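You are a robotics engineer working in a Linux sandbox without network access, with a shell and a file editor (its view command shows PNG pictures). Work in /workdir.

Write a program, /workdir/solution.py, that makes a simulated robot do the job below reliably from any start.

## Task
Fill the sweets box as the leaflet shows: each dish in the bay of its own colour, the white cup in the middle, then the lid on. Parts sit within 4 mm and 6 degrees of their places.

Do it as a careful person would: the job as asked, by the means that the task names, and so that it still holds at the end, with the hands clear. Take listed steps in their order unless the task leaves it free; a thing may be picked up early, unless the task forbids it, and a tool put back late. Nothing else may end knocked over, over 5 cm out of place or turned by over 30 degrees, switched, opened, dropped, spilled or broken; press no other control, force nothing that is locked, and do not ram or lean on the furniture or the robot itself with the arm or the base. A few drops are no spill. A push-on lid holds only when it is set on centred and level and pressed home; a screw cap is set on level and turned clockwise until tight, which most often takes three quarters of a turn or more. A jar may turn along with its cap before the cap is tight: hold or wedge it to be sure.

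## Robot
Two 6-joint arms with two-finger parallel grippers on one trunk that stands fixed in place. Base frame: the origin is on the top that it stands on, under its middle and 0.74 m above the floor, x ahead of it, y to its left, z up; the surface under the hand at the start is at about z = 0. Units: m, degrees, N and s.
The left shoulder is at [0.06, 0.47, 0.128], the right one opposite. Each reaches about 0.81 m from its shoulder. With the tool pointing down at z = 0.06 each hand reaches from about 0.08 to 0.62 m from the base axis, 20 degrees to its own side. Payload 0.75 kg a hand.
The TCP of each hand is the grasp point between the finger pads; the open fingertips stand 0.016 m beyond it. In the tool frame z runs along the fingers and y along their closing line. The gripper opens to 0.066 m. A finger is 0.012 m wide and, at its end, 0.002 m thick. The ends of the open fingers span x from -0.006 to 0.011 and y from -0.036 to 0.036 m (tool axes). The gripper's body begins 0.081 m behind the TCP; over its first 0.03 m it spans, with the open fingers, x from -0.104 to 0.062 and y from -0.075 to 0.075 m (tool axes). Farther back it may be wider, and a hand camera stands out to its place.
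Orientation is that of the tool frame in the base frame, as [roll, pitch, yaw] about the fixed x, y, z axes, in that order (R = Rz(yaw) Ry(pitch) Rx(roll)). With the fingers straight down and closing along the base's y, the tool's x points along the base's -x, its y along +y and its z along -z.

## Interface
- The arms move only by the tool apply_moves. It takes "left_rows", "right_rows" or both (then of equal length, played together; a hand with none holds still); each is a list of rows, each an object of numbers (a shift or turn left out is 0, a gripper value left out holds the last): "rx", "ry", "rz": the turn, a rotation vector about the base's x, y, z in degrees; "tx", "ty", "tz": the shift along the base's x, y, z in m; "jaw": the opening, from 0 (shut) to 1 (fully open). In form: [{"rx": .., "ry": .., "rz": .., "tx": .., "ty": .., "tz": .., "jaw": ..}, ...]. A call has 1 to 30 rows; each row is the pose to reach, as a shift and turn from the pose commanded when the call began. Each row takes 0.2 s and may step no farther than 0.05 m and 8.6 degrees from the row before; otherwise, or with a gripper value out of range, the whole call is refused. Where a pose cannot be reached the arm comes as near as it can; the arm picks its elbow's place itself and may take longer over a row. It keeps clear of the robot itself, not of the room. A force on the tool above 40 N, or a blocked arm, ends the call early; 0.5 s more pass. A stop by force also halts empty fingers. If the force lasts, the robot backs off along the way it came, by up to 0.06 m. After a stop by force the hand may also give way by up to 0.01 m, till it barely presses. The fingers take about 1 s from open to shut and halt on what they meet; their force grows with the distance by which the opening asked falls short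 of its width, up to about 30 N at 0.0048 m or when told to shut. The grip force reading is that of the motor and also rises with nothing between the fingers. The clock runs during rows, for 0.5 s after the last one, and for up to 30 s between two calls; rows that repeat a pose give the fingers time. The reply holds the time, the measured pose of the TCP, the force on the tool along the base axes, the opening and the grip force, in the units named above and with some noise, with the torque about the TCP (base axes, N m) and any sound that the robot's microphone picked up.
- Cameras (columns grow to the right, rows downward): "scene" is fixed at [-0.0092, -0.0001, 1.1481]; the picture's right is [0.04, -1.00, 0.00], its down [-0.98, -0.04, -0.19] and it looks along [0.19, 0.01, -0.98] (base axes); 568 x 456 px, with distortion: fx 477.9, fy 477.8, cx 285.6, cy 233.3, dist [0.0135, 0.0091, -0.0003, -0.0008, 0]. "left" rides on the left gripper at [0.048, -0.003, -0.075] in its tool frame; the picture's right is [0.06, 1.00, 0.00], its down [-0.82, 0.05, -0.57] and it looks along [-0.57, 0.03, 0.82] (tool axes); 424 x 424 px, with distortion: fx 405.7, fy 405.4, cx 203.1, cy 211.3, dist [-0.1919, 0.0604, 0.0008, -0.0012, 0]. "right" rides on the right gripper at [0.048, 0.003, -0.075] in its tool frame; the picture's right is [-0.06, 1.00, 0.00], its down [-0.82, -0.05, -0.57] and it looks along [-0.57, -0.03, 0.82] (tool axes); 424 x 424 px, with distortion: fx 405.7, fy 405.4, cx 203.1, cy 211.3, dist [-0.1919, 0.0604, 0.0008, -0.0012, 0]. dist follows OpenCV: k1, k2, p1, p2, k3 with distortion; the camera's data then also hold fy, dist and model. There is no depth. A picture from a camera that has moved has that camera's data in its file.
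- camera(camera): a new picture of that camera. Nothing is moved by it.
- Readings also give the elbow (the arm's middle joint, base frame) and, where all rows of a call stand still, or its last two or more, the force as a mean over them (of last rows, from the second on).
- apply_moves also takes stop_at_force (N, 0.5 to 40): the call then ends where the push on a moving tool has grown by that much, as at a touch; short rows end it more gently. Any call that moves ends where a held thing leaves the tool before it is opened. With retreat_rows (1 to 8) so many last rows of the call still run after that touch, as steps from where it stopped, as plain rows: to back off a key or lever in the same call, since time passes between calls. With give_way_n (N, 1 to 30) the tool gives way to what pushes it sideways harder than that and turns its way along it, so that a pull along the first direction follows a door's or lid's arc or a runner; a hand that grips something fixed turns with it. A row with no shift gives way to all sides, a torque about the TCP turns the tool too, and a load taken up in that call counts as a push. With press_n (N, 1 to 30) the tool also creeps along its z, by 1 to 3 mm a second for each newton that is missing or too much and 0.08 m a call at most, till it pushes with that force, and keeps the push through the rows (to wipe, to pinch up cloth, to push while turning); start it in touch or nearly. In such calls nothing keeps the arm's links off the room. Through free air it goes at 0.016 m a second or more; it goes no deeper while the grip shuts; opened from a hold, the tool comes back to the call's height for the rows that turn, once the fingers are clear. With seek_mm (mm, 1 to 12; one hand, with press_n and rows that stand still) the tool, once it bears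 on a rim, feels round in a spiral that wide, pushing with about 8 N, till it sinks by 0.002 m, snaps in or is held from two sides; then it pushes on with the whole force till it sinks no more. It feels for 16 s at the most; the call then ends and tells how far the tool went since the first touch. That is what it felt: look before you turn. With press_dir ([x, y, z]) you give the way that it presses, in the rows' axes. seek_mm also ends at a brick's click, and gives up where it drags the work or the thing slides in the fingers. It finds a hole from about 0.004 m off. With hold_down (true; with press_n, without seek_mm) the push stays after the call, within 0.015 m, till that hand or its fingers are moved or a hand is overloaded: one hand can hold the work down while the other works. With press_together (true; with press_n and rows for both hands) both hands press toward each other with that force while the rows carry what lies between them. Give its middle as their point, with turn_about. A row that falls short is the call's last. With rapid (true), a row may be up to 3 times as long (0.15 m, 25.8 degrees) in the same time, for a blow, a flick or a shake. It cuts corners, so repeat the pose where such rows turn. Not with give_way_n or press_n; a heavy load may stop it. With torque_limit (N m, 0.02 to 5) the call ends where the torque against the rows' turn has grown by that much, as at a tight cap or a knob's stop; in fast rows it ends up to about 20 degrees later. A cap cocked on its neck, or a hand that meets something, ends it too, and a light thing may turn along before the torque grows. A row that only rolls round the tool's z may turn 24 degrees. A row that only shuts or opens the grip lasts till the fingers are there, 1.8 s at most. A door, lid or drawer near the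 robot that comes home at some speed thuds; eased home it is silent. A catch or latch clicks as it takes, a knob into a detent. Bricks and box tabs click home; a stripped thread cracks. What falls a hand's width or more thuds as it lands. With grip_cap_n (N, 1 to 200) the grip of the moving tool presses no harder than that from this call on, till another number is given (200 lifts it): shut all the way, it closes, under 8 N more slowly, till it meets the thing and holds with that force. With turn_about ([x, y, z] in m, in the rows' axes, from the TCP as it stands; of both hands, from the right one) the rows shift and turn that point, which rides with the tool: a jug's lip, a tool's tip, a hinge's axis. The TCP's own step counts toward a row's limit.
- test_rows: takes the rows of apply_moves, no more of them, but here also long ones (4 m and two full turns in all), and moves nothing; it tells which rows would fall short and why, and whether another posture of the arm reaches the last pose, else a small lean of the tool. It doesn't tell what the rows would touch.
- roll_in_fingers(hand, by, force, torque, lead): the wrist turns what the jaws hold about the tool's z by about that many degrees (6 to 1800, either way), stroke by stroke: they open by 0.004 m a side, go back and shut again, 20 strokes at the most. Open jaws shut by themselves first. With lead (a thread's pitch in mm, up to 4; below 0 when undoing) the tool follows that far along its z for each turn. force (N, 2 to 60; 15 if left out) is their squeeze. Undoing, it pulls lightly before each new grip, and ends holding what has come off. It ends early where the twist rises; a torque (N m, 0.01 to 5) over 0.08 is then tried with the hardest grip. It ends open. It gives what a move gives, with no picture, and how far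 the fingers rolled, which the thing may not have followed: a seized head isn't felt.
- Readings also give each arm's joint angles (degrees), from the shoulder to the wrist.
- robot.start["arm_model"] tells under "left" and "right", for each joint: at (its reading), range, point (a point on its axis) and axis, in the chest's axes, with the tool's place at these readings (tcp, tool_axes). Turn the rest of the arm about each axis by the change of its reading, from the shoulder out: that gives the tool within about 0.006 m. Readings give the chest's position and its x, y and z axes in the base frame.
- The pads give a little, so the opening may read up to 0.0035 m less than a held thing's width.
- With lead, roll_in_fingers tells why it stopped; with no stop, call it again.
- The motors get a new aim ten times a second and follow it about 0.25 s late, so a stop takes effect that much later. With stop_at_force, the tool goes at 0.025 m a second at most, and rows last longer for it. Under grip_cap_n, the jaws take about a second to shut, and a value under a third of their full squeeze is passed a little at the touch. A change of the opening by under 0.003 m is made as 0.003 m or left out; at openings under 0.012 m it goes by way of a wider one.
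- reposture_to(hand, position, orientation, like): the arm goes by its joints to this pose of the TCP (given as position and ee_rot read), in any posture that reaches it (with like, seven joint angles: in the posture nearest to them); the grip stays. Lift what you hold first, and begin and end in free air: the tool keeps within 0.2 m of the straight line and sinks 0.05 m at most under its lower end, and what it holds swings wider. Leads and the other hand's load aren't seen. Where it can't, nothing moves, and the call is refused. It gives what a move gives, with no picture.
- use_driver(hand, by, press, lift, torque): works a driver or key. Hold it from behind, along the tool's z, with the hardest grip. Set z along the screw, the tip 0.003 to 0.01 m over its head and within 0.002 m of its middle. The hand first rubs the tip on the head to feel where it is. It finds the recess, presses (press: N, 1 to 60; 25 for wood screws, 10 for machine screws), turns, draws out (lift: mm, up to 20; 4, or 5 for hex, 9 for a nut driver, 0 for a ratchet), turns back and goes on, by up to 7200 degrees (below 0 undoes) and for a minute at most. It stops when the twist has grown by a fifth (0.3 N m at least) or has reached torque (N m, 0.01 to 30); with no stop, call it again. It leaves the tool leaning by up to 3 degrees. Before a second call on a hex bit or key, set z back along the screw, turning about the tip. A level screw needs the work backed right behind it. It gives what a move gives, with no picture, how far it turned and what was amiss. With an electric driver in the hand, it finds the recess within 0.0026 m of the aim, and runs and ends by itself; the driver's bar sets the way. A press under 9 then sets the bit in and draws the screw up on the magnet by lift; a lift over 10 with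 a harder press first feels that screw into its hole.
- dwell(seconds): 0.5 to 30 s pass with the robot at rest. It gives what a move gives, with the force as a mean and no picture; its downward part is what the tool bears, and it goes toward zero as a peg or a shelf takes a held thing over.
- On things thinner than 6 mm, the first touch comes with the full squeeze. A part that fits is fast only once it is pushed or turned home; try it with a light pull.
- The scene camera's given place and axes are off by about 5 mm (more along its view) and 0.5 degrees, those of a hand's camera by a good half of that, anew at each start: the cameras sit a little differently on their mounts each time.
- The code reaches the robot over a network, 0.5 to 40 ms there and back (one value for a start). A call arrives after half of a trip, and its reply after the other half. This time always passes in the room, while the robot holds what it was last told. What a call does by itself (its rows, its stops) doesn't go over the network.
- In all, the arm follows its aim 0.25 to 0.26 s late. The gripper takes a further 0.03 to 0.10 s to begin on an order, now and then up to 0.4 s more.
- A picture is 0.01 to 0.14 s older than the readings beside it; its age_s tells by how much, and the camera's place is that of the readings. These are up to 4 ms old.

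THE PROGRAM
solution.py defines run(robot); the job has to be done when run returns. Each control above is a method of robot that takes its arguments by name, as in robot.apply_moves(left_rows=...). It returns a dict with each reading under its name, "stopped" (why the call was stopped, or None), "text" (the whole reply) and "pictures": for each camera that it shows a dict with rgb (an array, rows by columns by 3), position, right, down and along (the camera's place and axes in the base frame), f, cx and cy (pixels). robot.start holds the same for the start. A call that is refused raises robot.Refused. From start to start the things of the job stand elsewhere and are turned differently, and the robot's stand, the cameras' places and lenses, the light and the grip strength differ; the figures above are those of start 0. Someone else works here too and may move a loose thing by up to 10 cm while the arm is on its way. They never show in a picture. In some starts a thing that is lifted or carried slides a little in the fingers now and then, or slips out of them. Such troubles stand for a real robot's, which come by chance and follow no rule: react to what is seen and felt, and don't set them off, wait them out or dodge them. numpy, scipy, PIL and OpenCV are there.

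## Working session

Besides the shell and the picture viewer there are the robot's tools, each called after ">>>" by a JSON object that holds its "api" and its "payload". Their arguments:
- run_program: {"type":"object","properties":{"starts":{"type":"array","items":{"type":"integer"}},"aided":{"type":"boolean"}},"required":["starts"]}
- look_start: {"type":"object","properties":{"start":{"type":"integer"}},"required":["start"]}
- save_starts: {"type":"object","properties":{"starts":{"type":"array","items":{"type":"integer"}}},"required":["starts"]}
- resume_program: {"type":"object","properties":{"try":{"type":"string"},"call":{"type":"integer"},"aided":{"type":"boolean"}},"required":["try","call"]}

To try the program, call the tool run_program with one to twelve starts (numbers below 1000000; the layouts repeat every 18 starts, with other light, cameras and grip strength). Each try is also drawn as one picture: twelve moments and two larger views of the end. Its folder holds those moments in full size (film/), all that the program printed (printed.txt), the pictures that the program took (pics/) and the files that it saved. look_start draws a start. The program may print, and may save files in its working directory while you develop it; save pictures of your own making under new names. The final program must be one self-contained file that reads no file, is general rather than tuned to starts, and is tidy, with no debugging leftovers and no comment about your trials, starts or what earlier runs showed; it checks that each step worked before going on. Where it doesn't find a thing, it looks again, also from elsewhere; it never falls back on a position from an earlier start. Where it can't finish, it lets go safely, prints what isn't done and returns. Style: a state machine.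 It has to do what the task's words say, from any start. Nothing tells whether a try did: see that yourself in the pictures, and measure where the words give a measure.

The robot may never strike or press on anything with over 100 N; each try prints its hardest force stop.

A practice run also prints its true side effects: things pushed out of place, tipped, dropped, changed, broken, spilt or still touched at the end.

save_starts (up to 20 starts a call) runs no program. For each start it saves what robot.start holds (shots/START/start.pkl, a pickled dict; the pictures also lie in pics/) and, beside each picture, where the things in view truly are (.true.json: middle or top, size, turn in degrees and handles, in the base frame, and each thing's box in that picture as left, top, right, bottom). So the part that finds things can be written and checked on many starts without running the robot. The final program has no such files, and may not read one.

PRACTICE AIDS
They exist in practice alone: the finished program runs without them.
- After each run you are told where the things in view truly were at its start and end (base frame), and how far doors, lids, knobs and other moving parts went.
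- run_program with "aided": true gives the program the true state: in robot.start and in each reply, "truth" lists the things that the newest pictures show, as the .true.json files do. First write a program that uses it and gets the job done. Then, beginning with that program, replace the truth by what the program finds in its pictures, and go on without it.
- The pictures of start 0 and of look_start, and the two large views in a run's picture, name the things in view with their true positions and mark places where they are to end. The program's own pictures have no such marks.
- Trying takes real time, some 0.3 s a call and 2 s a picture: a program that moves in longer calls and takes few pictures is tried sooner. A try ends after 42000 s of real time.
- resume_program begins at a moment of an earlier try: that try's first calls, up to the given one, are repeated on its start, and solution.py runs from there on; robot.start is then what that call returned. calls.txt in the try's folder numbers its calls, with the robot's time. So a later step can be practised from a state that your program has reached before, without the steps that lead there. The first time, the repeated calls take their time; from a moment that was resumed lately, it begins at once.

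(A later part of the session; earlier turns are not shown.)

```bash
cd /workdir; cat dev/p6_job.py
```

```text
from p5_plan import *  #DEV
import pickle, traceback  #DEV

# ---------------------------------------------------------------- the job, as a state machine

MOST_TRIES, MOST_STOPS = 9, 15
LOOK_DISTANCE = 0.28
TRAVEL_HEIGHT = 0.125
CARRY_CLEARANCE = 0.06    # of a carried part's bottom over the table
HOVER = 0.05              # of a part over its place, before it is lowered
TOUCH, FIRM = 12, 20      # N: readings of the push that mean contact, and as much as a part is given
SWEEP = [np.array([x, y]) for x in (0.14, 0.32, 0.5) for y in np.linspace(-0.42, 0.42, 6)]


def title(name):
    return {"white": "the white cup", "lid": "the lid", "box": "the box"}.get(name, f"the {name} dish")


class Job:
    """Each state is a method that does one step, checks it and returns the next state."""

    def __init__(self, robot):
        self.robot, self.room = robot, Room()
        self.hands = [Hand(robot, side) for side in ("left", "right")]
        self.hand = self.hands[0]
        self.hints, self.tries, self.leaflet_score = {}, dict.fromkeys(PARTS, 0), 0
        self.name, self.plan, self.reviewed = None, None, set()
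        self.hold = None    # the carried part's pose in the tool frame

    def run(self):
        state, stops = self.prepare, 0
        while state and stops < MOST_STOPS + 3:
            note("STATE", state.__name__, self.name, self.hand.side, self.hand.reading["time_s"])  #DEV
            try:
                state = state()
            except (Stopped, self.robot.Refused) as trouble:
                print(f"Interrupted in step '{state.__name__}': {trouble}")
                note("STOP", trouble)  #DEV
                stops += 1
                state = self.finish if stops >= MOST_STOPS else self.recover if self.plan else state
        undone = [title(name) for name in PARTS if name not in self.room.seated]
        print("Not in place: " + ", ".join(undone) if undone else "The box is filled and its lid is on.")

    # ------------------------------------------------------------ getting about

    def travel(self, goal):
        hand, height, load, ignore = self.hand, TRAVEL_HEIGHT, np.zeros((0, 3)), ()
        if self.carrying():
            load, ignore = carry(self.hold, SHAPES[self.name].corners), (self.name,)
            height = CARRY_CLEARANCE + goal[2, 3] - carry(goal, load)[:, 2].min()
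        height, pull = self.room.route(hand, goal, height, load, ignore)
        hand.rise(height)
        hand.move(shifted(goal, max(height - goal[2, 3], 0) * UP), pull)
        if goal[2, 3] < height - 0.005:
            hand.move(goal, pace=0.02)

    def carrying(self):
        return self.hold is not None and self.hand is self.plan.hand

    def park(self):
        hand = self.hand
        home = hand.from_polar([12 * np.sign(hand.shoulder[1]), 0.21, 0.24, 0, 0, 0, 0])
        if norm(gap(hand.T, home)[0]) > 0.03:
            self.travel(home)

    def use(self, hand):
        if hand is not self.hand:
            self.park()
            self.hand = hand

    def open_hand(self):
        if self.hand.opening < FULL_OPENING - 0.003:
            self.hand.set_jaw(FULL_OPENING)

    def put_down(self, height):
        """Go down in small steps till the part stands, with its origin at about that height; let go and back off."""
        hand, stalls = self.hand, 0
        for _ in range(60):
            before, above = hand.T, (hand.T @ self.hold)[2, 3] - height
            limit, patience = (FIRM, 7) if above > 0.003 else (TOUCH, 4)
            if hand.push > limit or stalls >= patience or above < -0.012:
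                break
            hand.move(shifted(before, -0.003 * UP))
            note("down", gap(before, hand.T)[0] * 1000, np.array(hand.reading[hand.side + "_wrist_force"]))  #DEV
            stalls = stalls + 1 if hand.T[2, 3] > before[2, 3] - 0.001 else 0
        self.room.put(self.name, hand.T @ self.hold)
        self.hold = None
        hand.ease()
        hand.set_jaw(self.grip_width() + 0.011)
        hand.rise(hand.T[2, 3] + 0.032)

    # ------------------------------------------------------------ looking

    def shape(self, name):
        return self.room.box() if name == "box" else SHAPES[name]

    def level(self, name):
        """The height at which a thing's origin usually is."""
        return 0.0 if name == "box" else HEIGHTS[name] + 0.006

    def overview(self):
        self.park()
        picture = self.robot.camera(camera="scene")["pictures"]["scene"]
        gains = white_balance(picture["rgb"])
        LOG.append(("pic", "scene", picture, camera_pose(picture), gains, None, None))  #DEV
        return View(picture, camera_pose(picture), np.ones(3) if gains is None else gains)

    def candidates(self, view, name):
        shape = self.shape(name)
        found = search(view, shape, (0.33, 0, self.level(name)), (0.3, 0.52),
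                       np.arange(0, shape.period, 4 + shape.period / 45), 0.003, keep=3)
        return [T[:3, 3] for _, T in found]

    def look_at(self, target, hand=None, yaw=0, distance=LOOK_DISTANCE):
        """Bring a hand's camera over a point and take a picture; None if no hand gets there."""
        def remoteness(other):
            laden = self.hold is not None and other is self.plan.hand
            return norm((target - other.shoulder)[:2]) - 0.12 * (other is self.hand) + laden

        for hand in [hand] if hand else sorted(self.hands, key=remoteness):
            T = self.room.viewpoint(hand, target, distance, yaw)
            if T is not None:
                self.use(hand)
                self.travel(T)
                view = hand.look()
                return view.behind(SHAPES[self.name], hand.T @ self.hold) if self.carrying() else view
        return None

    def spot(self, view, name, target):
        """Look for a thing in a picture taken from afar, and note where it is."""
        for lift in (0, 0.03) if name in self.room.poses and name != "box" else (0,):
            result = locate(view, name, self.shape(name), np.r_[target[:2], self.level(name) + lift], 0.16)
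            if result and name != "box" and self.room.in_box(result.T) and (result.share < 0.86 or not self.tries[name]):
                continue    # an empty bay can look much like a dish
            if result and -0.025 < result.T[2, 3] - self.level(name) < 0.075:
                note("spot", name, result.share, result.count, result.T[:3, 3] * 1000, yaw_of(result.T), tilt_of(result.T))  #DEV
                LOG.append(("fit", view.index, name, result.T, dict(self.room.seated)))  #DEV
                self.room.put(name, result.T)
                return True
        return False

    def spot_leaflet(self, view):
        """Look for the leaflet's stand beyond the work place, and keep the surest sight of it."""
        score, T = search(view, SHAPES["leaflet"], (0.52, 0, 0), (0.12, 0.2), range(-9, 10, 3), 0.004)[0]
        note("leaflet", score, T[:3, 3] * 1000, yaw_of(T))  #DEV
        if score > self.leaflet_score:
            self.leaflet_score = score
            self.room.put("leaflet", T)

    def leads(self, name):
        """Where to look for a thing, and from which side: where it was, where the scene camera suggests, all over."""
        last = self.room.poses[name][:3, 3] if name in self.room.poses else self.hints[name]
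        for yaw in (0, 70, -70):
            yield last, yaw
        for place in self.candidates(self.overview(), name):
            yield place, -40
        for place in sorted(SWEEP, key=lambda place: norm(place - last[:2])):
            yield np.r_[place, 0.03], 0

    def sight(self, name):
        for target, yaw in self.leads(name):
            view = self.look_at(target, yaw=yaw)
            if view is None:
                continue
            unseen = [other for other in PARTS if other not in self.room.poses and other != name]
            if unseen:
                self.room.overviews.append(view)
            for other in unseen:
                self.spot(view, other, target)
            if self.spot(view, name, target):
                return view
        return None

    def follow(self, view, name, T, trust, shape=None):
        """Fit a thing that should be near pose T; None if it isn't about there."""
        result = track(view, name, shape or self.shape(name), T, trust)
        if result:  #DEV
            note("track", name, result.share, result.count, "moved", gap(T, result.T)[0] * 1000, gap(T, result.T)[1])  #DEV
            LOG.append(("fit", view.index, name, result.T, dict(self.room.seated)))  #DEV
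        else:  #DEV
            note("track", name, "LOST")  #DEV
            LOG.append(("fit", view.index, name, T, dict(self.room.seated)))  #DEV
        return result

    def watch_box(self, view):
        """Renew the box's pose from a picture; False if it isn't about where it was."""
        T = self.room.poses["box"]
        if self.carrying():
            view = view.behind(SHAPES[self.name], self.hand.T @ self.hold, 3)
            result = self.follow(view, "box", T, (0.003, (0.5, 0.5, 1.2)))
        else:
            result = self.follow(view, "box", yawed(yaw_of(T), T[:3, 3]), (0.005, (1.0, 1.0, 2.0)))
        if result:
            self.room.put("box", result.T)
        return result is not None

    def watch_load(self):
        """Take a picture and renew the carried part's pose in the hand; None if it isn't safely there."""
        view, expected = self.hand.look(), self.hand.T @ self.hold
        if not self.gripping():
            return None
        held = self.follow(view, self.name, expected, (0.002, 1.5)) or self.follow(view, self.name, expected, (0.005, 6.0))
        if held is None or norm(gap(held.T, expected)[0]) > 0.025:
            return None
        self.hold = inverse(self.hand.T) @ held.T
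        return view

    def check(self, view, name):
        """Look for a part in the box and judge whether it sits in its place. Returns its fit, if it shows."""
        room = self.room
        room.seated.pop(name, None)
        before = inverse(room.poses["box"]) @ room.poses[name]
        if not self.watch_box(view.behind(SHAPES[name], room.poses[name], 2)):
            return None
        box, seat = room.poses["box"], nearest(seats(name), before)
        shape = SHAPES[name] if name == "lid" else SHAPES[name].among(room.box(), inverse(seat))
        results = [self.follow(view, name, box @ guess, (0.004, 3.0), shape) for guess in (seat, before)]
        best = max(filter(None, results), key=lambda result: result.merit, default=None)
        if best:
            room.put(name, best.T)
            room.judge(name)
        return best

    def gripping(self):
        hand, width = self.plan.hand, self.grip_width()
        return 0.6 * width < hand.opening < width + 0.006 and hand.squeeze > 5

    def grip_width(self):
        return 2 * KNOB_RADIUS if self.name == "lid" else DISH_WIDTH

    def destination(self):
        return self.plan.spot if self.plan.seat is None else self.room.poses["box"] @ self.plan.seat

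    # ------------------------------------------------------------ states

    def prepare(self):
        """Calibrate each hand's camera on its fingers, and take both hands out of the way."""
        for hand in self.hands:
            self.hand = hand
            hand.rise(0.2)
            calibrated = hand.calibrate_mount()
            self.park()
            if not calibrated:
                hand.calibrate_mount()
        return self.survey

    def survey(self):
        """Find the leaflet's stand and a first guess for everything else with the scene camera."""
        view = self.overview()
        self.room.overviews.append(view)
        self.spot_leaflet(view)
        self.hints = {name: self.candidates(view, name)[0] for name in ("box",) + PARTS}
        return self.align

    def align(self):
        """Find the box, and true up each hand's attitude on it."""
        if not self.sight("box"):
            return self.finish
        seen = {}
        for hand in sorted(self.hands, key=lambda hand: hand is not self.hand):
            for yaw in (0, 40, -40):
                sights = []
                for side in (-0.045, 0.045):
                    box = self.room.poses["box"][:3, 3]
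                    target = box + carry(yawed(bearing(box - hand.shoulder)), (-0.02, side, 0.01))
                    view = self.look_at(target, hand, yaw)
                    if view and self.spot(view, "box", target):
                        sights.append((hand.T, self.room.poses["box"]))
                if len(sights) == 2 and hand.calibrate_skew(*sights) and self.spot(hand.look(), "box", target):
                    seen[hand] = self.room.poses["box"]
                    break
        for hand, T in seen.items():
            shift, turn = np.mean([gap(T, other) for other in seen.values()], axis=0)
            agree = norm(shift) < 0.02 and norm(turn) < 5
            hand.offset = shift * (agree, agree, 0) - T[2, 3] * UP
            hand.skew = hand.skew + agree * turn * UP
            note("offset", hand.side, hand.offset * 1000, turn)  #DEV
        self.room.put("box", shifted(self.room.poses["box"], self.hand.offset))
        return self.take_stock

    def take_stock(self):
        """Make sure of the leaflet and find every part, so that the hands can keep clear of them."""
        for hand in self.hands:
            if self.leaflet_score < 0.88:
                view = self.look_at(self.room.poses["leaflet"][:3, 3] * (1, 0.5, 0), hand, distance=0.54)
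                if view:
                    self.spot_leaflet(view)
        for name in sorted(PARTS, key=lambda name: norm(self.hints[name] - self.hand.shoulder)):
            if name not in self.room.poses and not self.sight(name):
                return self.finish
        return self.choose

    def choose(self):
        """Take the parts in the leaflet's order."""
        self.name = next((name for name in PARTS if name not in self.room.seated), None)
        if self.name is None or self.tries[self.name] >= MOST_TRIES:
            return self.finish
        if self.name not in COLOURS and self.name not in self.reviewed:
            return self.review
        self.tries[self.name] += 1
        plan = self.room.plan(self.hands, self.name)
        if plan.cost >= IMPOSSIBLE:
            return self.find
        self.plan = plan
        note("plan", self.name, self.plan.hand.side, self.plan.cost, self.plan.hand.polar(self.plan.entry)[4:], "seat" if self.plan.spot is None else self.plan.spot[:3, 3] * 1000)  #DEV
        return self.approach if plan.seat is None else self.preview

    def review(self):
        """Before the cup hems them in or the lid covers them, see that the parts are all still in their places."""
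        self.reviewed.add(self.name)
        view = self.sight("box")
        if view is None:
            return self.finish
        for name in list(self.room.seated):
            self.check(view, name)
        return self.choose

    def preview(self):
        """With the hand still empty, see the box from where the part will hang over it."""
        planned = self.room.poses["box"]
        self.use(self.plan.hand)
        self.open_hand()
        self.travel(self.destination() @ pose(HOVER * UP) @ self.plan.grasp)
        if not self.watch_box(self.hand.look()):
            return self.choose if self.sight("box") else self.finish
        return self.choose if displaced(planned, self.room.poses["box"]) else self.approach

    def approach(self):
        """Come down round the part with open fingers, correcting by sight at each stage."""
        room, name, entry = self.room, self.name, self.plan.entry
        hand, planned = self.plan.hand, room.poses[name]
        self.use(hand)
        self.open_hand()
        self.travel(planned @ pose(0.07 * UP) @ entry @ pose((0.015, 0, 0)))
        if room.in_box(planned) and self.check(hand.look(), name) and name in room.seated:
            return self.choose
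        room.tried.append(planned @ entry)
        stages = [(0.022, 0.0025), (0, 0.002)]
        for leeway in np.linspace(0.6, 2, 12).clip(1):
            seen = self.follow(hand.look(), name, room.poses[name], (0.006, 3.0))
            if seen is None:
                return self.find
            room.put(name, seen.T)
            if displaced(planned, seen.T):
                return self.choose
            height, tolerance = stages[0]
            shift, turn = gap(hand.T, seen.T @ pose(height * UP) @ entry)
            note("off", height, shift * 1000, turn)  #DEV
            if max(norm(shift[:2]) / tolerance, abs(shift[2]) / (0.0015 + height / 5), norm(turn) / 2.5) < leeway:
                stages.pop(0)
                if not stages:
                    return self.grip
            hand.move(seen.T @ pose(stages[0][0] * UP) @ entry, pace=0.015)
        return self.choose

    def grip(self):
        """Shut the fingers, lift the part a little and see that it came along."""
        hand = self.hand
        hand.set_jaw(0)
        note("grip", hand.opening * 1000, hand.squeeze)  #DEV
        if not self.gripping():
            return self.recover
        self.hold = inverse(hand.T) @ self.room.poses[self.name] @ self.plan.entry @ inverse(self.plan.grasp)
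        hand.move(shifted(hand.T, 0.035 * UP), pace=0.012)
        return self.deliver if self.watch_load() else self.recover

    def deliver(self):
        """Carry the part to over its place."""
        self.use(self.plan.hand)
        self.travel(self.destination() @ pose(HOVER * UP) @ inverse(self.hold))
        view = self.watch_load()
        if view is None:
            return self.recover
        return self.lower if self.plan.seat is None or self.watch_box(view) else self.find_box

    def find_box(self):
        """With a part in the hand, look for the box anew."""
        self.tries[self.name] += 1
        if self.tries[self.name] >= MOST_TRIES or not self.sight("box"):
            return self.recover
        T = self.destination() @ inverse(self.hold)
        return self.deliver if self.room.strain(self.plan.hand, T, PARTS + ("box",)) < IMPOSSIBLE else self.recover

    def lower(self):
        """Bring the part down by stages, lining it up by sight before each."""
        hand, into_box = self.hand, self.plan.seat is not None
        stages = [(0.038, 0.0025), (0.021, 0.0012), (0.009, 0.0015), (0.001, 0.003)] if into_box else [(0.014, 0.005)]
        for height, tolerance in stages:
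            for _ in range(4):
                goal = self.destination() @ pose(height * UP) @ inverse(self.hold)
                if hand.push > TOUCH:    # caught on a divider: go across by more, and press no harder
                    goal = shifted(goal, gap(hand.T, goal)[0] * (1.5, 1.5, -1))
                hand.move(goal, pace=0.008)
                view = self.watch_load()
                if view is None:
                    return self.recover
                if into_box and not self.watch_box(view) and height > 0.01:
                    return self.find_box
                shift, turn = gap(hand.T @ self.hold, self.destination() @ pose(height * UP))
                note("off", height * 1000, shift * 1000, turn)  #DEV
                if into_box and height < 0.03 and (norm(shift[:2]) > 0.008 or norm(turn) > 7):
                    return self.find_box
                if norm(shift[:2]) < tolerance and shift[2] > -0.004 and abs(turn[2]) < 800 * tolerance:
                    break
        return self.set_down

    def set_down(self):
        """Press the part lightly home and let go of it."""
        self.put_down(self.destination()[2, 3])
        return self.find if self.plan.seat is None else self.inspect

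    def inspect(self):
        """See that the part sits in its place."""
        hand, name = self.hand, self.name
        self.open_hand()
        hand.move(hand.T @ pose((0.035, 0, -0.06 if name == "lid" else -0.04)))
        self.check(hand.look(), name)
        return self.choose if name in self.room.seated else self.find

    def find(self):
        """Look for the part anew; it may well be in its place."""
        room, name, shares = self.room, self.name, [0]
        for yaw in (0, 80, -80) if room.in_box(room.poses[name]) else ():
            view = self.look_at(room.poses["box"][:3, 3] + 0.03 * UP, yaw=yaw)
            seen = view and self.check(view, name)
            if name in room.seated:
                return self.choose
            shares.append(seen.share if seen else 0)
        if max(shares) > 0.88:
            return self.choose
        view = self.sight(name)
        if view and room.in_box(room.poses[name]):
            self.check(view, name)
        return self.choose if view else self.finish

    def recover(self):
        """After a slip or a stop: put down what is still held, or else open the hand and look for the part anew."""
        if self.hold is not None:
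            self.use(self.plan.hand)
            self.hand.send(np.zeros((1, 6)))
            if self.gripping():
                return self.put_aside
            T = self.hand.T @ self.hold
            self.room.put(self.name, yawed(yaw_of(T), (*T[:2, 3], self.level(self.name))))
            self.hold = None
        self.open_hand()
        self.hand.rise(TRAVEL_HEIGHT)
        return self.find

    def put_aside(self):
        """Set the held part down on a free spot of the table, or else where it was taken from."""
        held = Plan(0, self.hand, inverse(self.hold), spot=self.room.poses[self.name])
        plan = self.room.relay(self.name, [held], [held])
        self.plan = plan if plan.cost < IMPOSSIBLE else held
        self.travel(self.destination() @ pose(0.025 * UP) @ inverse(self.hold))
        return self.set_down

    def finish(self):
        """Put down anything that is still held and take the hand away."""
        if self.hold is not None:
            self.use(self.plan.hand)
            self.put_down(HEIGHTS[self.name])
        self.park()


def run(robot):
    job = Job(robot)  #DEV
    LOG.clear()  #DEV
    try:  #DEV
        return job.run()  #DEV
    except Exception:  #DEV
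        return traceback.print_exc()  #DEV
    finally:  #DEV
        print("tries", list(job.tries.values()), "t", max(h.reading["time_s"] for h in job.hands))  #DEV
        pickle.dump(LOG, open("log.pkl", "wb"))  #DEV
        open("notes.txt", "w").write("\n".join(f"{i} {e[1]}" for i, e in enumerate(LOG) if e[0] == "note"))  #DEV
    Job(robot).run()
```

```bash
cd /workdir; cat dev/p1_geom.py dev/p3_fit.py
```

```text
import copy
import itertools

import cv2
import numpy as np
from scipy.spatial import ConvexHull
from scipy.spatial.transform import Rotation

cv2.setNumThreads(1)
UP = np.array([0.0, 0.0, 1.0])


# ---------------------------------------------------------------- poses (4 x 4 matrices)

def pose(position=(0, 0, 0), turn=(0, 0, 0)):
    """Pose from a position and a rotation vector in degrees."""
    T = np.eye(4)
    T[:3, :3] = Rotation.from_rotvec(np.array(turn, float), degrees=True).as_matrix()
    T[:3, 3] = position
    return T


def framed(axes, position):
    """Pose from its x, y and z axes and a position."""
    return pose(position, Rotation.from_matrix(np.transpose(axes)).as_rotvec(degrees=True))


def yawed(yaw, position=(0, 0, 0)):
    return pose(position, (0, 0, yaw))


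def inverse(T):
    V = np.eye(4)
    V[:3, :3] = T[:3, :3].T
    V[:3, 3] = -T[:3, :3].T @ T[:3, 3]
    return V


def carry(T, points):
    return np.asarray(points) @ T[:3, :3].T + T[:3, 3]


def turn_of(T):
    return Rotation.from_matrix(T[:3, :3]).as_rotvec(degrees=True)


def yaw_of(T):
    return bearing(T[:3, 0])


def bearing(v):
    return np.degrees(np.arctan2(v[1], v[0]))


def tilt_of(T):  #DEV
    return np.degrees(np.arccos(np.clip(abs(T[2, 2]), 0, 1)))  #DEV


def shifted(T, shift):
    V = T.copy()
    V[:3, 3] += shift
    return V


def gap(A, B):
    """Shift (m) and turn (degrees) that take pose A to pose B, along the outer frame's axes."""
    return B[:3, 3] - A[:3, 3], turn_of(B @ inverse(A))


def nearest(poses, T):
    """Of several poses, the one that is turned most like T."""
    return min(poses, key=lambda V: norm(gap(V, T)[1]))


def wrap(angle, period=360.0):
    return (angle + period / 2) % period - period / 2


def norm(v):
    return np.linalg.norm(v, axis=-1)
from p2_shapes import *  #DEV

# ---------------------------------------------------------------- pictures and fitting shapes to them

# Hue (middle, half width; degrees), saturation (from, to) and brightness (from, to) after white balance.
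PALETTE = {
    "red": (2, 14, 0.25, 2, 0.42, 2), "red sweets": (0, 360, -1, 0.22, 0.40, 2),
    "blue": (224, 13, 0.18, 2, 0.35, 2), "blue sweets": (43, 10, 0.28, 0.60, 0.40, 2),
    "green": (125, 35, 0.22, 2, 0.25, 2), "green sweets": (26, 9, 0.55, 2, 0.30, 2),
    "purple": (268, 28, 0.14, 2, 0.28, 2), "purple sweets": (46, 14, 0.17, 0.52, 0.35, 2),
    "yellow": (57, 13, 0.38, 2, 0.50, 2), "yellow sweets": (17, 13, 0.30, 2, 0.10, 0.60),
    "pink": (322, 30, 0.09, 0.50, 0.45, 2), "pink sweets": (90, 45, 0.04, 0.26, 0.40, 2),
    "white": (0, 360, -1, 0.16, 0.62, 2), "white sweets": (0, 12, 0.48, 2, 0.18, 2),
    "gold": (51, 16, 0.42, 2, 0.42, 2), "clear": (0, 360, -1, 0.40, 0.20, 2), "dark": (0, 360, -1, 2, -1, 0.27),
    "table": (202, 11, 0.22, 2, 0.30, 2),
    "paper": (0, 360, -1, 0.17, 0.30, 2), "ground": (0, 360, 0.22, 2, 0.25, 2),
}
TABLE_TINT = np.array([0.72, 1.0, 1.17])


def white_balance(rgb):
    """Channel gains that give the blue table top its usual tint; None if too little of it shows."""
    hue, saturation, value = cv2.split(cv2.cvtColor(np.float32(rgb) / 255, cv2.COLOR_RGB2HSV))
    table = (abs(hue - 200) < 13) & (saturation > 0.2) & (value > 0.4)
    if table.sum() < 8000:
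        return None
    tint = np.median(rgb[table], axis=0)
    return TABLE_TINT * tint[1] / tint


def camera_pose(picture):
    return framed([picture["right"], picture["down"], picture["along"]], picture["position"])


class View:
    """A picture with its camera at pose T."""

    def __init__(self, picture, T, gains):
        raw = np.float32(picture["rgb"][..., :3])
        self.rgb = raw * (1 + np.float32(np.subtract(gains, 1)) * (1 - (raw / 255) ** 6))    # burnt-out white stays white
        self.hsv = cv2.split(cv2.cvtColor(cv2.GaussianBlur(self.rgb, (0, 0), 0.6) / 255, cv2.COLOR_RGB2HSV))
        self.burnt = np.float32(cv2.blur(raw.min(-1), (7, 7)) > 235)
        self.maps = {}
        self.focal = np.array([picture["f"], picture.get("fy", picture["f"])])
        self.centre = np.array([picture["cx"], picture["cy"]])
        self.dist = np.array(picture.get("dist", np.zeros(5)), float)
        self.T = T
        self.blocked = np.zeros(self.rgb.shape[:2], np.float32)

    def project(self, points):
        local = carry(inverse(self.T), points)
        depth = np.maximum(local[..., 2], 1e-4)
        x, y = np.clip(local[..., 0] / depth, -2, 2), np.clip(local[..., 1] / depth, -2, 2)
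        k1, k2, p1, p2, k3 = self.dist
        r = x * x + y * y
        radial = 1 + r * (k1 + r * (k2 + r * k3))
        bent = np.stack([x * radial + 2 * p1 * x * y + p2 * (r + 2 * x * x),
                         y * radial + 2 * p2 * x * y + p1 * (r + 2 * y * y)], -1)
        return bent * self.focal + self.centre

    def rays(self, pixels):
        flat = ((np.asarray(pixels, float) - self.centre) / self.focal).reshape(-1, 1, 2)
        flat = cv2.undistortPoints(flat, np.eye(3), self.dist).reshape(-1, 2)
        return np.c_[flat, np.ones(len(flat))] @ self.T[:3, :3].T

    def like(self, colour):
        """For each pixel, from 0 to 1, how well it matches a colour of the palette."""
        if colour not in self.maps:
            middle, half, *limits = PALETTE[colour]
            hue, saturation, value = self.hsv
            margins = ((half - abs(wrap(hue - middle))) / 6, (saturation - limits[0]) / 0.1,
                       (limits[1] - saturation) / 0.1, (value - limits[2]) / 0.12, (limits[3] - value) / 0.12)
            self.maps[colour] = np.float32(np.prod([np.clip(m + 0.5, 0, 1) for m in margins], axis=0))
        return self.maps[colour]

    def behind(self, shape, T, margin=5):
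        """This picture without the part that the shape at pose T hides."""
        rows, columns = self.blocked.shape
        grid = np.stack(np.meshgrid(np.arange(1.5, columns, 4), np.arange(1.5, rows, 4)), -1)
        depth = shape.cast(carry(inverse(T), self.T[:3, 3]), self.rays(grid) @ T[:3, :3])[0]
        hidden = cv2.resize(np.float32(np.isfinite(depth).reshape(grid.shape[:2])), None, fx=4, fy=4)
        rest = copy.copy(self)
        rest.blocked = np.maximum(self.blocked, cv2.dilate(hidden[:rows, :columns], np.ones((2 * margin + 1,) * 2)))
        return rest

    def free(self, pixels, margin=2):
        """Which pixels lie in the picture and are not hidden."""
        size = np.array(self.rgb.shape[1::-1])
        inside = np.all((pixels >= margin) & (pixels <= size - 1 - margin), axis=-1)
        return inside & (sample(self.blocked, pixels) < 0.5)


def sample(image, pixels):
    grid = np.asarray(pixels, np.float32)
    flat = grid.reshape(-1, 2)
    rows = -(-max(len(flat), 1) // 1024)
    padded = np.zeros((rows * 1024, 2), np.float32)
    padded[:len(flat)] = flat
    values = cv2.remap(image, padded.reshape(rows, 1024, 2), None, cv2.INTER_LINEAR, borderMode=cv2.BORDER_REPLICATE)
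    return values.reshape(rows * 1024, -1)[:len(flat)].reshape(grid.shape[:-1] + image.shape[2:])


def colour_gap(a, b):
    """How unlike two colours are; shade counts for less than hue. About 1 is a plain difference."""
    d = np.log(a + 20) - np.log(b + 20)
    shade = d.mean(-1)
    return np.sqrt((shade / 0.3) ** 2 + (norm(d - shade[..., None]) / 0.16) ** 2)


PLAIN = ("pad", "rim", "band", "knob", "finger")    # kinds of face whose name begins with their colour


def telling(face, other):
    """How well a face's colour marks its border with another face; 0 if it doesn't."""
    kind = face.split()[-1]
    if face == other:
        return 0
    if kind in PLAIN:
        return 3
    if kind == "wall":
        return 2 if other != "sweets" else 0
    return 1 if (face, other) == ("lacquer", "around") else 0


def outline(view, shape, T, spacing=5.0):
    """Points on the shape's edges that show, each with its normal in the picture and the face behind that."""
    ends = view.project(carry(T, shape.edges))
    counts = np.clip(norm(ends[:, 1] - ends[:, 0]) / spacing, 1, 80).astype(int)
    edge = np.repeat(np.arange(len(counts)), counts)
    along = np.concatenate([(np.arange(n) + 0.5) / n for n in counts])[:, None]
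    run = shape.edges[edge, 1] - shape.edges[edge, 0]
    points = shape.edges[edge, 0] + along * run
    pixels = view.project(carry(T, points))
    tangent = view.project(carry(T, points + 0.01 * run)) - pixels
    keep = view.free(pixels, 4) & (norm(tangent) > 1e-4)
    points, pixels, tangent, edge = points[keep], pixels[keep], tangent[keep], edge[keep]
    normals = np.c_[-tangent[:, 1], tangent[:, 0]] / norm(tangent)[:, None]
    if not len(points):
        return points, normals, np.zeros(0, object), edge
    eye = carry(inverse(T), view.T[:3, 3])
    shown = shape.cast(eye, points - eye)[0] > 1 - 0.0004 / norm(points - eye)
    points, pixels, normals, edge = points[shown], pixels[shown], normals[shown], edge[shown]
    if not len(points):
        return points, normals, np.zeros(0, object), edge
    back, front = (shape.cast(eye, view.rays(pixels + side * normals) @ T[:3, :3])[1] for side in (-0.3, 0.3))
    rank = np.array([[telling(a, b), telling(b, a)] for a, b in zip(back, front)])
    flip, keep = rank[:, 1] > rank[:, 0], rank.max(1) > 0
    normals[flip] *= -1
    return points[keep], normals[keep], np.where(flip, front, back)[keep], edge[keep]


def weighted_median(values, weights):
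    order = np.argsort(values, axis=0)
    middle = (np.cumsum(weights[order], axis=0) < weights.sum() / 2).sum(0)
    return np.take_along_axis(values, order, 0)[middle, np.arange(values.shape[1])]


def borders(view, pixels, normals, faces, edge, reach):
    """Along each point's normal: the offsets tried, how much each is like the border of its face, and its exact place."""
    steps = np.arange(-reach - 2, reach + 2.01, 0.5)
    tangents = np.c_[-normals[:, 1], normals[:, 0]]
    line = pixels[:, None] + steps[:, None] * normals[:, None]
    profile = sum(sample(view.rgb, line + s * tangents[:, None]) for s in (-1.3, 0, 1.3)) / 3
    own, coloured = np.zeros((len(pixels), 3)), np.zeros(line.shape[:2])
    nearness = np.exp(-0.5 * ((steps + 1.5) / (reach / 3)) ** 2)
    groups = np.array([f if f.split()[-1] in ("pad", "rim") else f"{f} {e}" for f, e in zip(faces, edge)])
    for group in set(groups):
        members = groups == group
        colour, *_, kind = faces[members][0].split() * 2
        if kind in PLAIN:
            coloured[members] = sample(view.like(colour), line[members])
            weights = (coloured[members] + 0.02) * nearness
            own[members] = weighted_median(profile[members].reshape(-1, 3), weights.ravel())
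        else:
            own[members] = np.median(profile[members, int(2 * reach) + 1], axis=0)
    contrast = norm(profile[:, 2:] - profile[:, :-2])
    middle, before, after = contrast[:, 3:-3], contrast[:, 2:-4], contrast[:, 4:-2]
    offsets = steps[4:-4]
    inside, outside = np.s_[:, 1:-7], np.s_[:, 7:-1]
    rim = np.array([f.endswith("rim") for f in faces])[:, None]
    gilded = np.array([f.startswith("gold") for f in faces])[:, None]
    # Glare takes a rim's colour toward white; it is then known by being brighter than the wall below it.
    to_white = 255 - own[:, None]
    glare = rim * np.clip(((profile - own[:, None]) * to_white).sum(-1) / ((to_white ** 2).sum(-1) + 1), 0, 1)
    foreign = colour_gap(profile, own[:, None] + glare[..., None] * to_white)
    brightness = np.log(profile.max(-1) + 20)
    yellowness = np.log((profile[..., :2].mean(-1) + 20) / (profile[..., 2] + 20))
    darkening = rim * (brightness[inside] - brightness[outside])
    ending = np.maximum(np.sqrt(1 - np.exp(-2 * foreign[outside] ** 2)) * np.where(darkening < 0, 0.5, 1),
                        np.clip(darkening / 0.15, 0, 1))
    border = np.where(gilded, np.clip((yellowness[inside] - yellowness[outside]) / 0.25, 0, 1),
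                      np.exp(-0.5 * foreign[inside] ** 2) * (1 - 0.2 * glare[inside]) * ending)
    if reach <= 3:
        # This near to the model's edge, any plain border will do where the colours fail.
        border = np.maximum(border, 0.3 * np.clip(colour_gap(profile[:, 1:-7], profile[:, 7:-1]), 0, 1))
    border = border * (1 - coloured[outside] * np.clip(-darkening / 0.1, 0, 1))
    peaks = (middle >= before) & (middle > after) & (middle > 6) & view.free(line[:, 4:-4])
    exact = offsets + 0.25 * (before - after) / np.minimum(before - 2 * middle + after, -1e-6)
    return offsets, np.sqrt(np.minimum(middle, 40) / 40) * border * peaks, exact


def find_edges(view, pixels, normals, faces, edge, reach):
    """For each point, how far along its normal the border of its face lies (NaN where none shows)."""
    offsets, scores, exact = borders(view, pixels, normals, faces, edge, reach)
    scores = scores * np.exp(-0.5 * (offsets / reach) ** 2)
    best = np.arange(len(scores)), scores.argmax(1)
    return np.where(scores[best] > 0.12, exact[best], np.nan)


def likely_shifts(view, shape, T, keep=6, span=0.0135):
    """The shifts of pose T that bring most of the shape's edges near to borders in the picture."""
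    points, normals, faces, edge = outline(view, shape, T)
    if len(points) < 12:
        return []
    points = carry(T, points)
    pixels = view.project(points)
    slopes = np.array([((view.project(points + step) - pixels) * normals).sum(1) for step in np.eye(3) / 1000]) * 1000
    scale = np.median(norm(slopes.T))
    reach = int(min(1.3 * span * scale, 70))
    offsets, scores, _ = borders(view, pixels, normals, faces, edge, reach)
    blur = np.hanning(2 * int(0.0028 * scale) + 5)[None]
    scores = np.minimum(cv2.filter2D(np.float32(scores), -1, blur), 1)
    shifts = np.array(list(itertools.product(np.linspace(-span, span, 21), repeat=3)))
    totals = sum(score.take(np.rint(2 * (shifts @ slope - offsets[0])).astype(int), mode="clip")
                 for score, slope in zip(scores, slopes.T)) * (1 - 0.1 * norm(shifts) / span)
    found = []
    for _ in range(keep):
        found.append(shifts[totals.argmax()])
        totals[norm(shifts - found[-1]) < 0.0035] = 0
    return found


class Fit:
    """A fitted pose, with how many of the shape's edge points show in the picture and how many of them fit."""

    def __init__(self, T, count=0, shown=0):
        self.T, self.count, self.share = T, count, count / max(shown, 1)
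        self.merit = count - 2 * (shown - count) if count >= 40 else -np.inf


def fit(view, shape, T, reaches, trust):
    """Pull the shape's edges onto those in the picture; `trust` is how far off (m, degrees) T may be."""
    first = T
    prior = 6 * np.diag(np.concatenate([np.broadcast_to(t, 3) for t in trust]) ** -2.0)    # points of an edge err alike
    nudges = np.diag([1e-4] * 3 + [0.05] * 3)
    for reach in reaches:
        points, normals, faces, edge = outline(view, shape, T)
        if len(points) < 12:
            return Fit(T)
        pixels = view.project(carry(T, points))
        offsets = find_edges(view, pixels, normals, faces, edge, reach)
        found = np.isfinite(offsets)
        if found.sum() < 12:
            return Fit(T)
        points, normals = points[found], normals[found]
        goal = (pixels[found] * normals).sum(1) + offsets[found]

        def miss(V):
            return (view.project(carry(V, points)) * normals).sum(1) - goal

        slopes = np.array([(miss(T @ pose(n[:3], n[3:])) - miss(T)) / n.sum() for n in nudges]).T
        for width in np.geomspace(max(reach / 2, 1.2), max(0.8, reach / 6), 4):
            error = miss(T)
            weights = 1 / (1 + (error / width) ** 2) ** 2
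            drift = inverse(first) @ T
            pull = slopes.T @ (weights * error) + prior @ np.r_[drift[:3, 3], turn_of(drift)]
            step = -np.linalg.solve(slopes.T @ (slopes * weights[:, None]) + prior, pull)
            T = T @ pose(step[:3], step[3:])
    tolerance = np.maximum(1, 0.00035 * view.focal[0] / norm(carry(T, points) - view.T[:3, 3]))
    shown = len(found) - 0.8 * sample(view.burnt, pixels[~found]).sum()    # no edge shows in a glare
    return Fit(T, int((abs(miss(T)) < tolerance).sum()), shown)


def search(view, shape, around, reach, yaws, cell=0.0025, keep=1):
    """Where the shape's coloured marks match best, level at the height of `around`: [(score, pose)]."""
    extent = max(norm(points[:, :2]).max() for _, points in shape.marks) + 2 * cell
    half = int(np.ceil(extent / cell))
    xs, ys = (around[k] + np.arange(-n - half, n + half + 1) * cell
              for k, n in enumerate(np.ceil(np.broadcast_to(reach, 2) / cell)))
    plane = np.stack(np.meshgrid(xs, ys, indexing="ij"), -1)
    layers = []
    for colour, points in shape.marks:
        pixels = view.project(np.dstack([plane, np.full(plane.shape[:2], around[2] + points[:, 2].mean())]))
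        layer = np.where(view.free(pixels), sample(view.like(colour), pixels), 0.15)
        layers.append(cv2.GaussianBlur(np.float32(layer), (0, 0), 0.0015 / cell))
    best, best_yaw = 0, 0
    for yaw in yaws:
        score = 0
        for layer, (_, points) in zip(layers, shape.marks):
            kernel = np.zeros((2 * half + 1,) * 2, np.float32)
            np.add.at(kernel, tuple(np.rint(carry(yawed(yaw), points)[:, :2].T / cell).astype(int) + half), 1 / len(points))
            score = score + np.log(np.maximum(cv2.matchTemplate(layer, kernel, cv2.TM_CCORR), 0.02))
        score = np.exp(score / len(layers))
        best_yaw, best = np.where(score > best, yaw, best_yaw), np.maximum(score, best)
    found = []
    for _ in range(keep):
        i, j = np.unravel_index(best.argmax(), best.shape)
        found.append((float(best[i, j]), yawed(best_yaw[i, j], (xs[i + half], ys[j + half], around[2]))))
        cv2.circle(best, (int(j), int(i)), int(0.035 / cell), 0, -1)
    return found


def colour_match(view, shape, T):
    """How well the shape's marks show their colours at pose T, from 0 to 1."""
    scores = []
    for colour, points in shape.marks:
        pixels = view.project(carry(T, points))
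        pixels = pixels[view.free(pixels)]
        if len(pixels):
            scores.append(max(sample(view.like(colour), pixels).mean(), 0.02))
    return float(np.exp(np.mean(np.log(scores)))) if scores else 0.0


def recognised(view, name, shape, T):
    """Whether enough of the thing at pose T is in view, and shows the named thing's colours rather than another's."""
    marks = np.vstack([points for _, points in shape.marks])
    if view.free(view.project(carry(T, marks))).mean() < (0.25 if name == "box" else 0.6):
        return False
    own = colour_match(view, shape, T)
    rivals = COLOURS if name in COLOURS else ()
    return own > 0.22 and all(colour_match(view, SHAPES[rival], T) <= own for rival in rivals)


def least_share(name, result):
    """The share of a thing's edges that has to fit; less for a full box, whose dishes have some play."""
    return {"lid": 0.72, "box": 0.72 - min(result.count, 600) / 5000}.get(name, 0.8)


def locate(view, name, shape, around, reach):
    """Search for a thing about a point and fit its shape, also from leaning starts; None if it doesn't show."""
    best = Fit(None)
    leans = [(0, 0, 0)] + [carry(yawed(yaw), (6 if name == "lid" else 13, 0, 0)) for yaw in range(0, 360, 60)]
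    for score, T in search(view, shape, around, reach, np.arange(0, shape.period, 4 + shape.period / 60), keep=2):
        for lean in leans[:1 if name == "box" else None] if score > 0.22 else ():
            rough = fit(view, shape, T @ pose(turn=lean), (14, 8), (0.04, (2.5, 2.5, 25.0)))
            result = fit(view, shape, rough.T, (8, 5, 3, 2), (0.04, 15.0))
            if result.merit > best.merit and result.share > least_share(name, result) and recognised(view, name, shape, result.T):
                best = result
            if best.share > 0.95:
                return best
    return best if best.count else None


def track(view, name, shape, T, trust):
    """Fit a thing that should be near pose T, trying round about if it isn't; None if it doesn't show."""
    best = fit(view, shape, T, (4, 3, 2), trust)
    bar = best.merit + 0.05 * best.count
    for shift in likely_shifts(view, shape, T) if best.share < 0.92 else ():
        result = fit(view, shape, shifted(T, shift), (10, 6, 4, 3, 2), trust)
        if result.merit > bar:
            best, bar = result, result.merit
        if best.share > 0.95:
            break
    if best.share < 0.85:
        other = locate(view, name, shape, T[:3, 3], 0.04)
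        if other and other.merit > bar + 0.1 * best.count:
            other.T = nearest([other.T @ yawed(yaw) for yaw in range(0, 360, shape.period)], T)
            return other
    return best if best.count >= 40 and best.share > least_share(name, best) - 0.08 else None
```

```bash
cd /workdir; cat dev/p2_shapes.py; cat dev/build.py
```

```text
from p1_geom import *  #DEV

# ---------------------------------------------------------------- shapes of the things

COLOURS = ("red", "blue", "green", "purple", "yellow", "pink")    # the leaflet's order, round the box
PARTS = COLOURS + ("white", "lid")
FLOOR, WALL_TOP, BAY_RADIUS = 0.0059, 0.020, 0.0562
DISH_WIDTH, DISH_HEIGHT, CUP_HEIGHT, LID_HEIGHT = 0.051, 0.030, 0.043, 0.0538
KNOB_RADIUS, KNOB_HEIGHT = 0.013, 0.0252
FULL_OPENING = 0.066
FINGERTIP = np.array([0.0026, 0.0, 0.016])    # the middle between the fingers' ends, in the tool frame
TAN30 = np.tan(np.radians(30))


def hexagon(apothem):
    angles = np.radians(np.arange(6) * 60 - 30)
    return apothem / np.cos(np.radians(30)) * np.c_[np.cos(angles), np.sin(angles)]


def wedge(inner, outer, margin):
    """A sixth of a hexagonal ring along +x, its slanted sides drawn in by the margin."""
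    a, b = (r * TAN30 - margin / np.cos(np.radians(30)) for r in (inner, outer))
    return np.array([[inner, -a], [outer, -b], [outer, b], [inner, a]])


def at(outline, z):
    return np.c_[outline, np.full(len(outline), z)]


def loop(points):
    return [(a, b) for a, b in zip(points, np.roll(points, -1, axis=0))]


def dots(outline, spacing=0.002):
    return np.vstack([np.linspace(a, b, int(norm(b - a) / spacing) + 1, endpoint=False) for a, b in loop(outline)])


def patch(outline):
    middle = outline.mean(0)
    return np.vstack([dots(middle + (outline - middle) * size, 0.004) for size in (1.0, 0.7, 0.4)])


class Shape:
    """Convex solids with named faces, edges to fit to a picture, and coloured marks to search for."""

    def __init__(self, corners, period=360, facets=8):
        self.corners, self.period, self.facets = np.vstack(corners), period, facets
        self.hull = ConvexHull(self.corners).equations
        self.planes = np.zeros((0, facets, 4))
        self.faces = np.zeros((0, facets), object)
        self.edges = np.zeros((0, 2, 3))
        self.marks = []

    def solid(self, points, top, side=None):
        hull = ConvexHull(np.vstack(points)).equations
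        hull = hull[np.unique(np.round(hull, 5) + 0.0, axis=0, return_index=True)[1]]
        assert len(hull) <= self.facets, (top, len(hull))  #DEV
        hull = hull[np.arange(self.facets) % len(hull)]
        names = np.array([top if plane[2] > 0.99 else side or top for plane in hull], object)
        self.planes = np.concatenate([self.planes, hull[None]])
        self.faces = np.concatenate([self.faces, names[None]])

    def lines(self, edges):
        self.edges = np.concatenate([self.edges, np.array(edges)])

    def mark(self, colour, z, points):
        self.marks.append((colour, at(points, z)))

    def among(self, other, T):
        """This shape, partly hidden by another one at pose T."""
        both = copy.copy(self)
        both.planes = np.concatenate([self.planes, other.planes @ inverse(T)])
        both.faces = np.concatenate([self.faces, other.faces])
        return both

    def plus(self, other, T):
        """This shape together with another one at pose T."""
        both = self.among(other, T)
        both.edges = np.concatenate([self.edges, carry(T, other.edges)])
        both.marks = self.marks + [(colour, carry(T, points)) for colour, points in other.marks]
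        return both

    def cast(self, origin, rays):
        """For each ray: how far along it the first face lies, and that face's name."""
        normals = self.planes[..., :3].astype(np.float32)
        slope = np.einsum("sfk,nk->sfn", normals, rays.astype(np.float32))
        height = (normals @ origin + self.planes[..., 3]).astype(np.float32)
        with np.errstate(divide="ignore", invalid="ignore"):
            reach = -height[..., None] / slope
        entry = np.where(slope < 0, reach, -np.inf)
        first, last = entry.max(1), np.where(slope >= 0, reach, np.inf).min(1)
        first[(first > last) | (first <= 0)] = np.inf
        solid, index = first.argmin(0), np.arange(len(rays))
        names = self.faces[solid, entry[solid, :, index].argmax(1)]
        depth = first[solid, index]
        names[np.isinf(depth)] = "around"
        return depth, names


def vessel(name, outer, inner, height, period):
    """An open dish with its rim at z = 0, filled with sweets."""
    shape = Shape([at(outer, 0), at(outer, -height)], period)
    foot = 0.0014 - height
    for side, lining in zip(loop(outer), loop(inner)):
        corners = np.array(side + lining)
        shape.solid([at(corners, 0), at(corners, foot)], name + " rim", name + " wall")
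    shape.solid([at(inner, -0.005), at(inner, foot)], "sweets")
    shape.lines(loop(at(outer, 0)) + loop(at(inner, 0)) + loop(at(outer, foot)))
    shape.lines(list(zip(at(outer, 0), at(outer, foot))))
    shape.mark(name, 0, dots((outer + inner) / 2))
    shape.mark(name + " sweets", -0.003, patch(inner * 0.75))
    return shape


def dish_shape(name):
    """A trapezoid with its long side toward +x."""
    near, far = BAY_RADIUS - DISH_WIDTH / 2, BAY_RADIUS + DISH_WIDTH / 2
    outer, inner = (wedge(near + rim, far - rim, 0.0026 + rim) - (BAY_RADIUS, 0) for rim in (0, 0.0033))
    return vessel(name, outer, inner, DISH_HEIGHT, 360)


def box_shape(filled=()):
    """The box on the table, its red bay toward +x. The pads of filled bays are not searched for."""
    base, ring, wall = hexagon(0.0945), hexagon(0.0282), hexagon(0.08475)
    shape = Shape([at(base, 0), at(wall, WALL_TOP)])
    shape.solid([at(base, 0), at(base, FLOOR)], "lacquer")
    shape.lines(loop(at(base, 0)) + loop(at(base, FLOOR)))

    def pad(name, outline, T):
        face = carry(T, at(outline, FLOOR + 0.0002))
        shape.solid([face, at(face[:, :2], 0.001)], name + " pad")
        shape.lines(loop(face))
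        if name not in filled:
            shape.mark(name, FLOOR, patch(face[:, :2]))

    def ridge(name, a, b, half, shoulder, top, T):
        across = np.array([[0, -1], [1, 0]]) @ (b - a) / norm(b - a) * half
        foot = np.array([a - across, b - across, b + across, a + across])
        crest = at(np.array([a, b]), top)
        shape.solid([carry(T, p) for p in (at(foot, FLOOR), at(foot, shoulder), crest)], name)
        shape.lines(carry(T, [crest, at(foot[:2], shoulder), at(foot[2:], shoulder)]))

    pad("white", hexagon(0.0232), np.eye(4))
    for k, colour in enumerate(COLOURS):
        T = yawed(60 * k)
        pad(colour, wedge(0.0326, 0.080, 0.00443), T)
        ridge("divider", ring[0], ring[1], 0.0021, 0.0136, 0.017, T)
        ridge("divider", ring[0], wall[0], 0.0021, 0.0136, 0.017, T)
        ridge("lacquer", wall[0], wall[1], 0.00145, 0.0183, WALL_TOP, T)
    return shape


def lid_shape():
    """The clear lid with the top of its plate at z = 0: only its band and knob are solid to the eye."""
    outer, inner = hexagon(0.0912), hexagon(0.0865)
    angles = np.radians(np.arange(24) * 15)
    circle = np.c_[np.cos(angles), np.sin(angles)]
    foot, shoulder, face = at(KNOB_RADIUS * circle, 0.0086), at(KNOB_RADIUS * circle, 0.022), at(0.01 * circle, KNOB_HEIGHT)
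    shape = Shape([at(outer, 0), at(outer, -LID_HEIGHT), at(hexagon(KNOB_RADIUS), KNOB_HEIGHT)], 60, 26)
    for side, lining in zip(loop(outer), loop(inner)):
        corners = np.array(side + lining)
        shape.solid([at(corners, 0), at(corners, -0.0005)], "gold band")
    shape.lines(loop(at(outer, 0)) + loop(at(inner, 0)) + loop(at(outer, -0.0005)))
    for lower, upper in ((foot, shoulder), (shoulder, face)):
        shape.solid([lower, upper], "gold knob")
        shape.lines(loop(lower) + list(zip(lower, upper)))
    shape.lines(loop(face))
    shape.mark("gold", 0, dots((outer + inner) / 2))
    shape.mark("gold", 0.8 * KNOB_HEIGHT, patch(0.008 * circle))
    shape.mark("clear", 0, dots(hexagon(0.079)))
    return shape


def leaflet_shape():
    """The leaflet's stand; the origin is in the middle of its front foot, x points to its back."""
    half = 0.21
    shape = Shape([[(x, y, z) for y in (-half, half) for x, z in ((0, 0), (0.193, 0), (0.0965, 0.265))]])
    across = np.linspace(-half, half, 60)
    shape.mark("paper", 0.008, np.c_[np.full(60, 0.003), across])
    shape.mark("ground", 0, np.c_[np.full(60, -0.012), across])
    for side in (-1, 1):
        shape.mark("paper", 0.008, np.array([[0.003, side * (half - k * 0.004)] for k in range(1, 6)]))
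        shape.mark("ground", 0.008, np.array([[0.003, side * (half + k * 0.004)] for k in range(1, 6)]))
    return shape


def finger(opening, side):
    """The corners of a finger's end and of its root, in the tool frame."""
    def corners(x0, x1, y0, y1, z):
        return np.array([[x, side * (opening / 2 + y), z] for x, y in ((x0, y0), (x1, y0), (x1, y1), (x0, y1))])
    return corners(-0.0023, 0.0076, 0, 0.002, FINGERTIP[2]), corners(-0.0281, 0.0215, 0.0071, 0.0336, -0.055)


def fingers_shape(opening):
    pair = [finger(opening, side) for side in (1, -1)]
    shape = Shape(pair[0] + pair[1])
    for tip, root in pair:
        shape.solid([tip, root], "dark finger")
        shape.lines([tip[:2], (tip[0], root[0]), (tip[2], root[2])])
    return shape


SHAPES = {colour: dish_shape(colour) for colour in COLOURS}
SHAPES.update(white=vessel("white", hexagon(DISH_WIDTH / 2), hexagon(0.022), CUP_HEIGHT, 60),
              lid=lid_shape(), box=box_shape(), leaflet=leaflet_shape())
HEIGHTS = {name: -shape.corners[:, 2].min() for name, shape in SHAPES.items()}
SEATS = {colour: yawed(60 * k) @ pose((BAY_RADIUS, 0, FLOOR + DISH_HEIGHT)) for k, colour in enumerate(COLOURS)}
SEATS.update(white=pose((0, 0, FLOOR + CUP_HEIGHT)), lid=pose((0, 0, FLOOR + LID_HEIGHT)))
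import sys,re
final='final' in sys.argv
out=[]
for p in ('p1_geom','p2_shapes','p3_fit','p4_hand','p5_plan','p6_job'):
    lines=open(f'/workdir/dev/{p}.py').read().split('\n')
    lines=[l for l in lines if not re.match(r'from p\d_\w+ import',l) and not (final and l.rstrip().endswith('#DEV'))]
    out.append('\n'.join(lines).strip('\n'))
s='\n\n\n'.join(out)+'\n'
s=re.sub(r'\n{4,}','\n\n\n',s)
open('/workdir/solution.py','w').write(s); compile(s,'solution.py','exec'); print(len(s.split('\n')),'lines')
```

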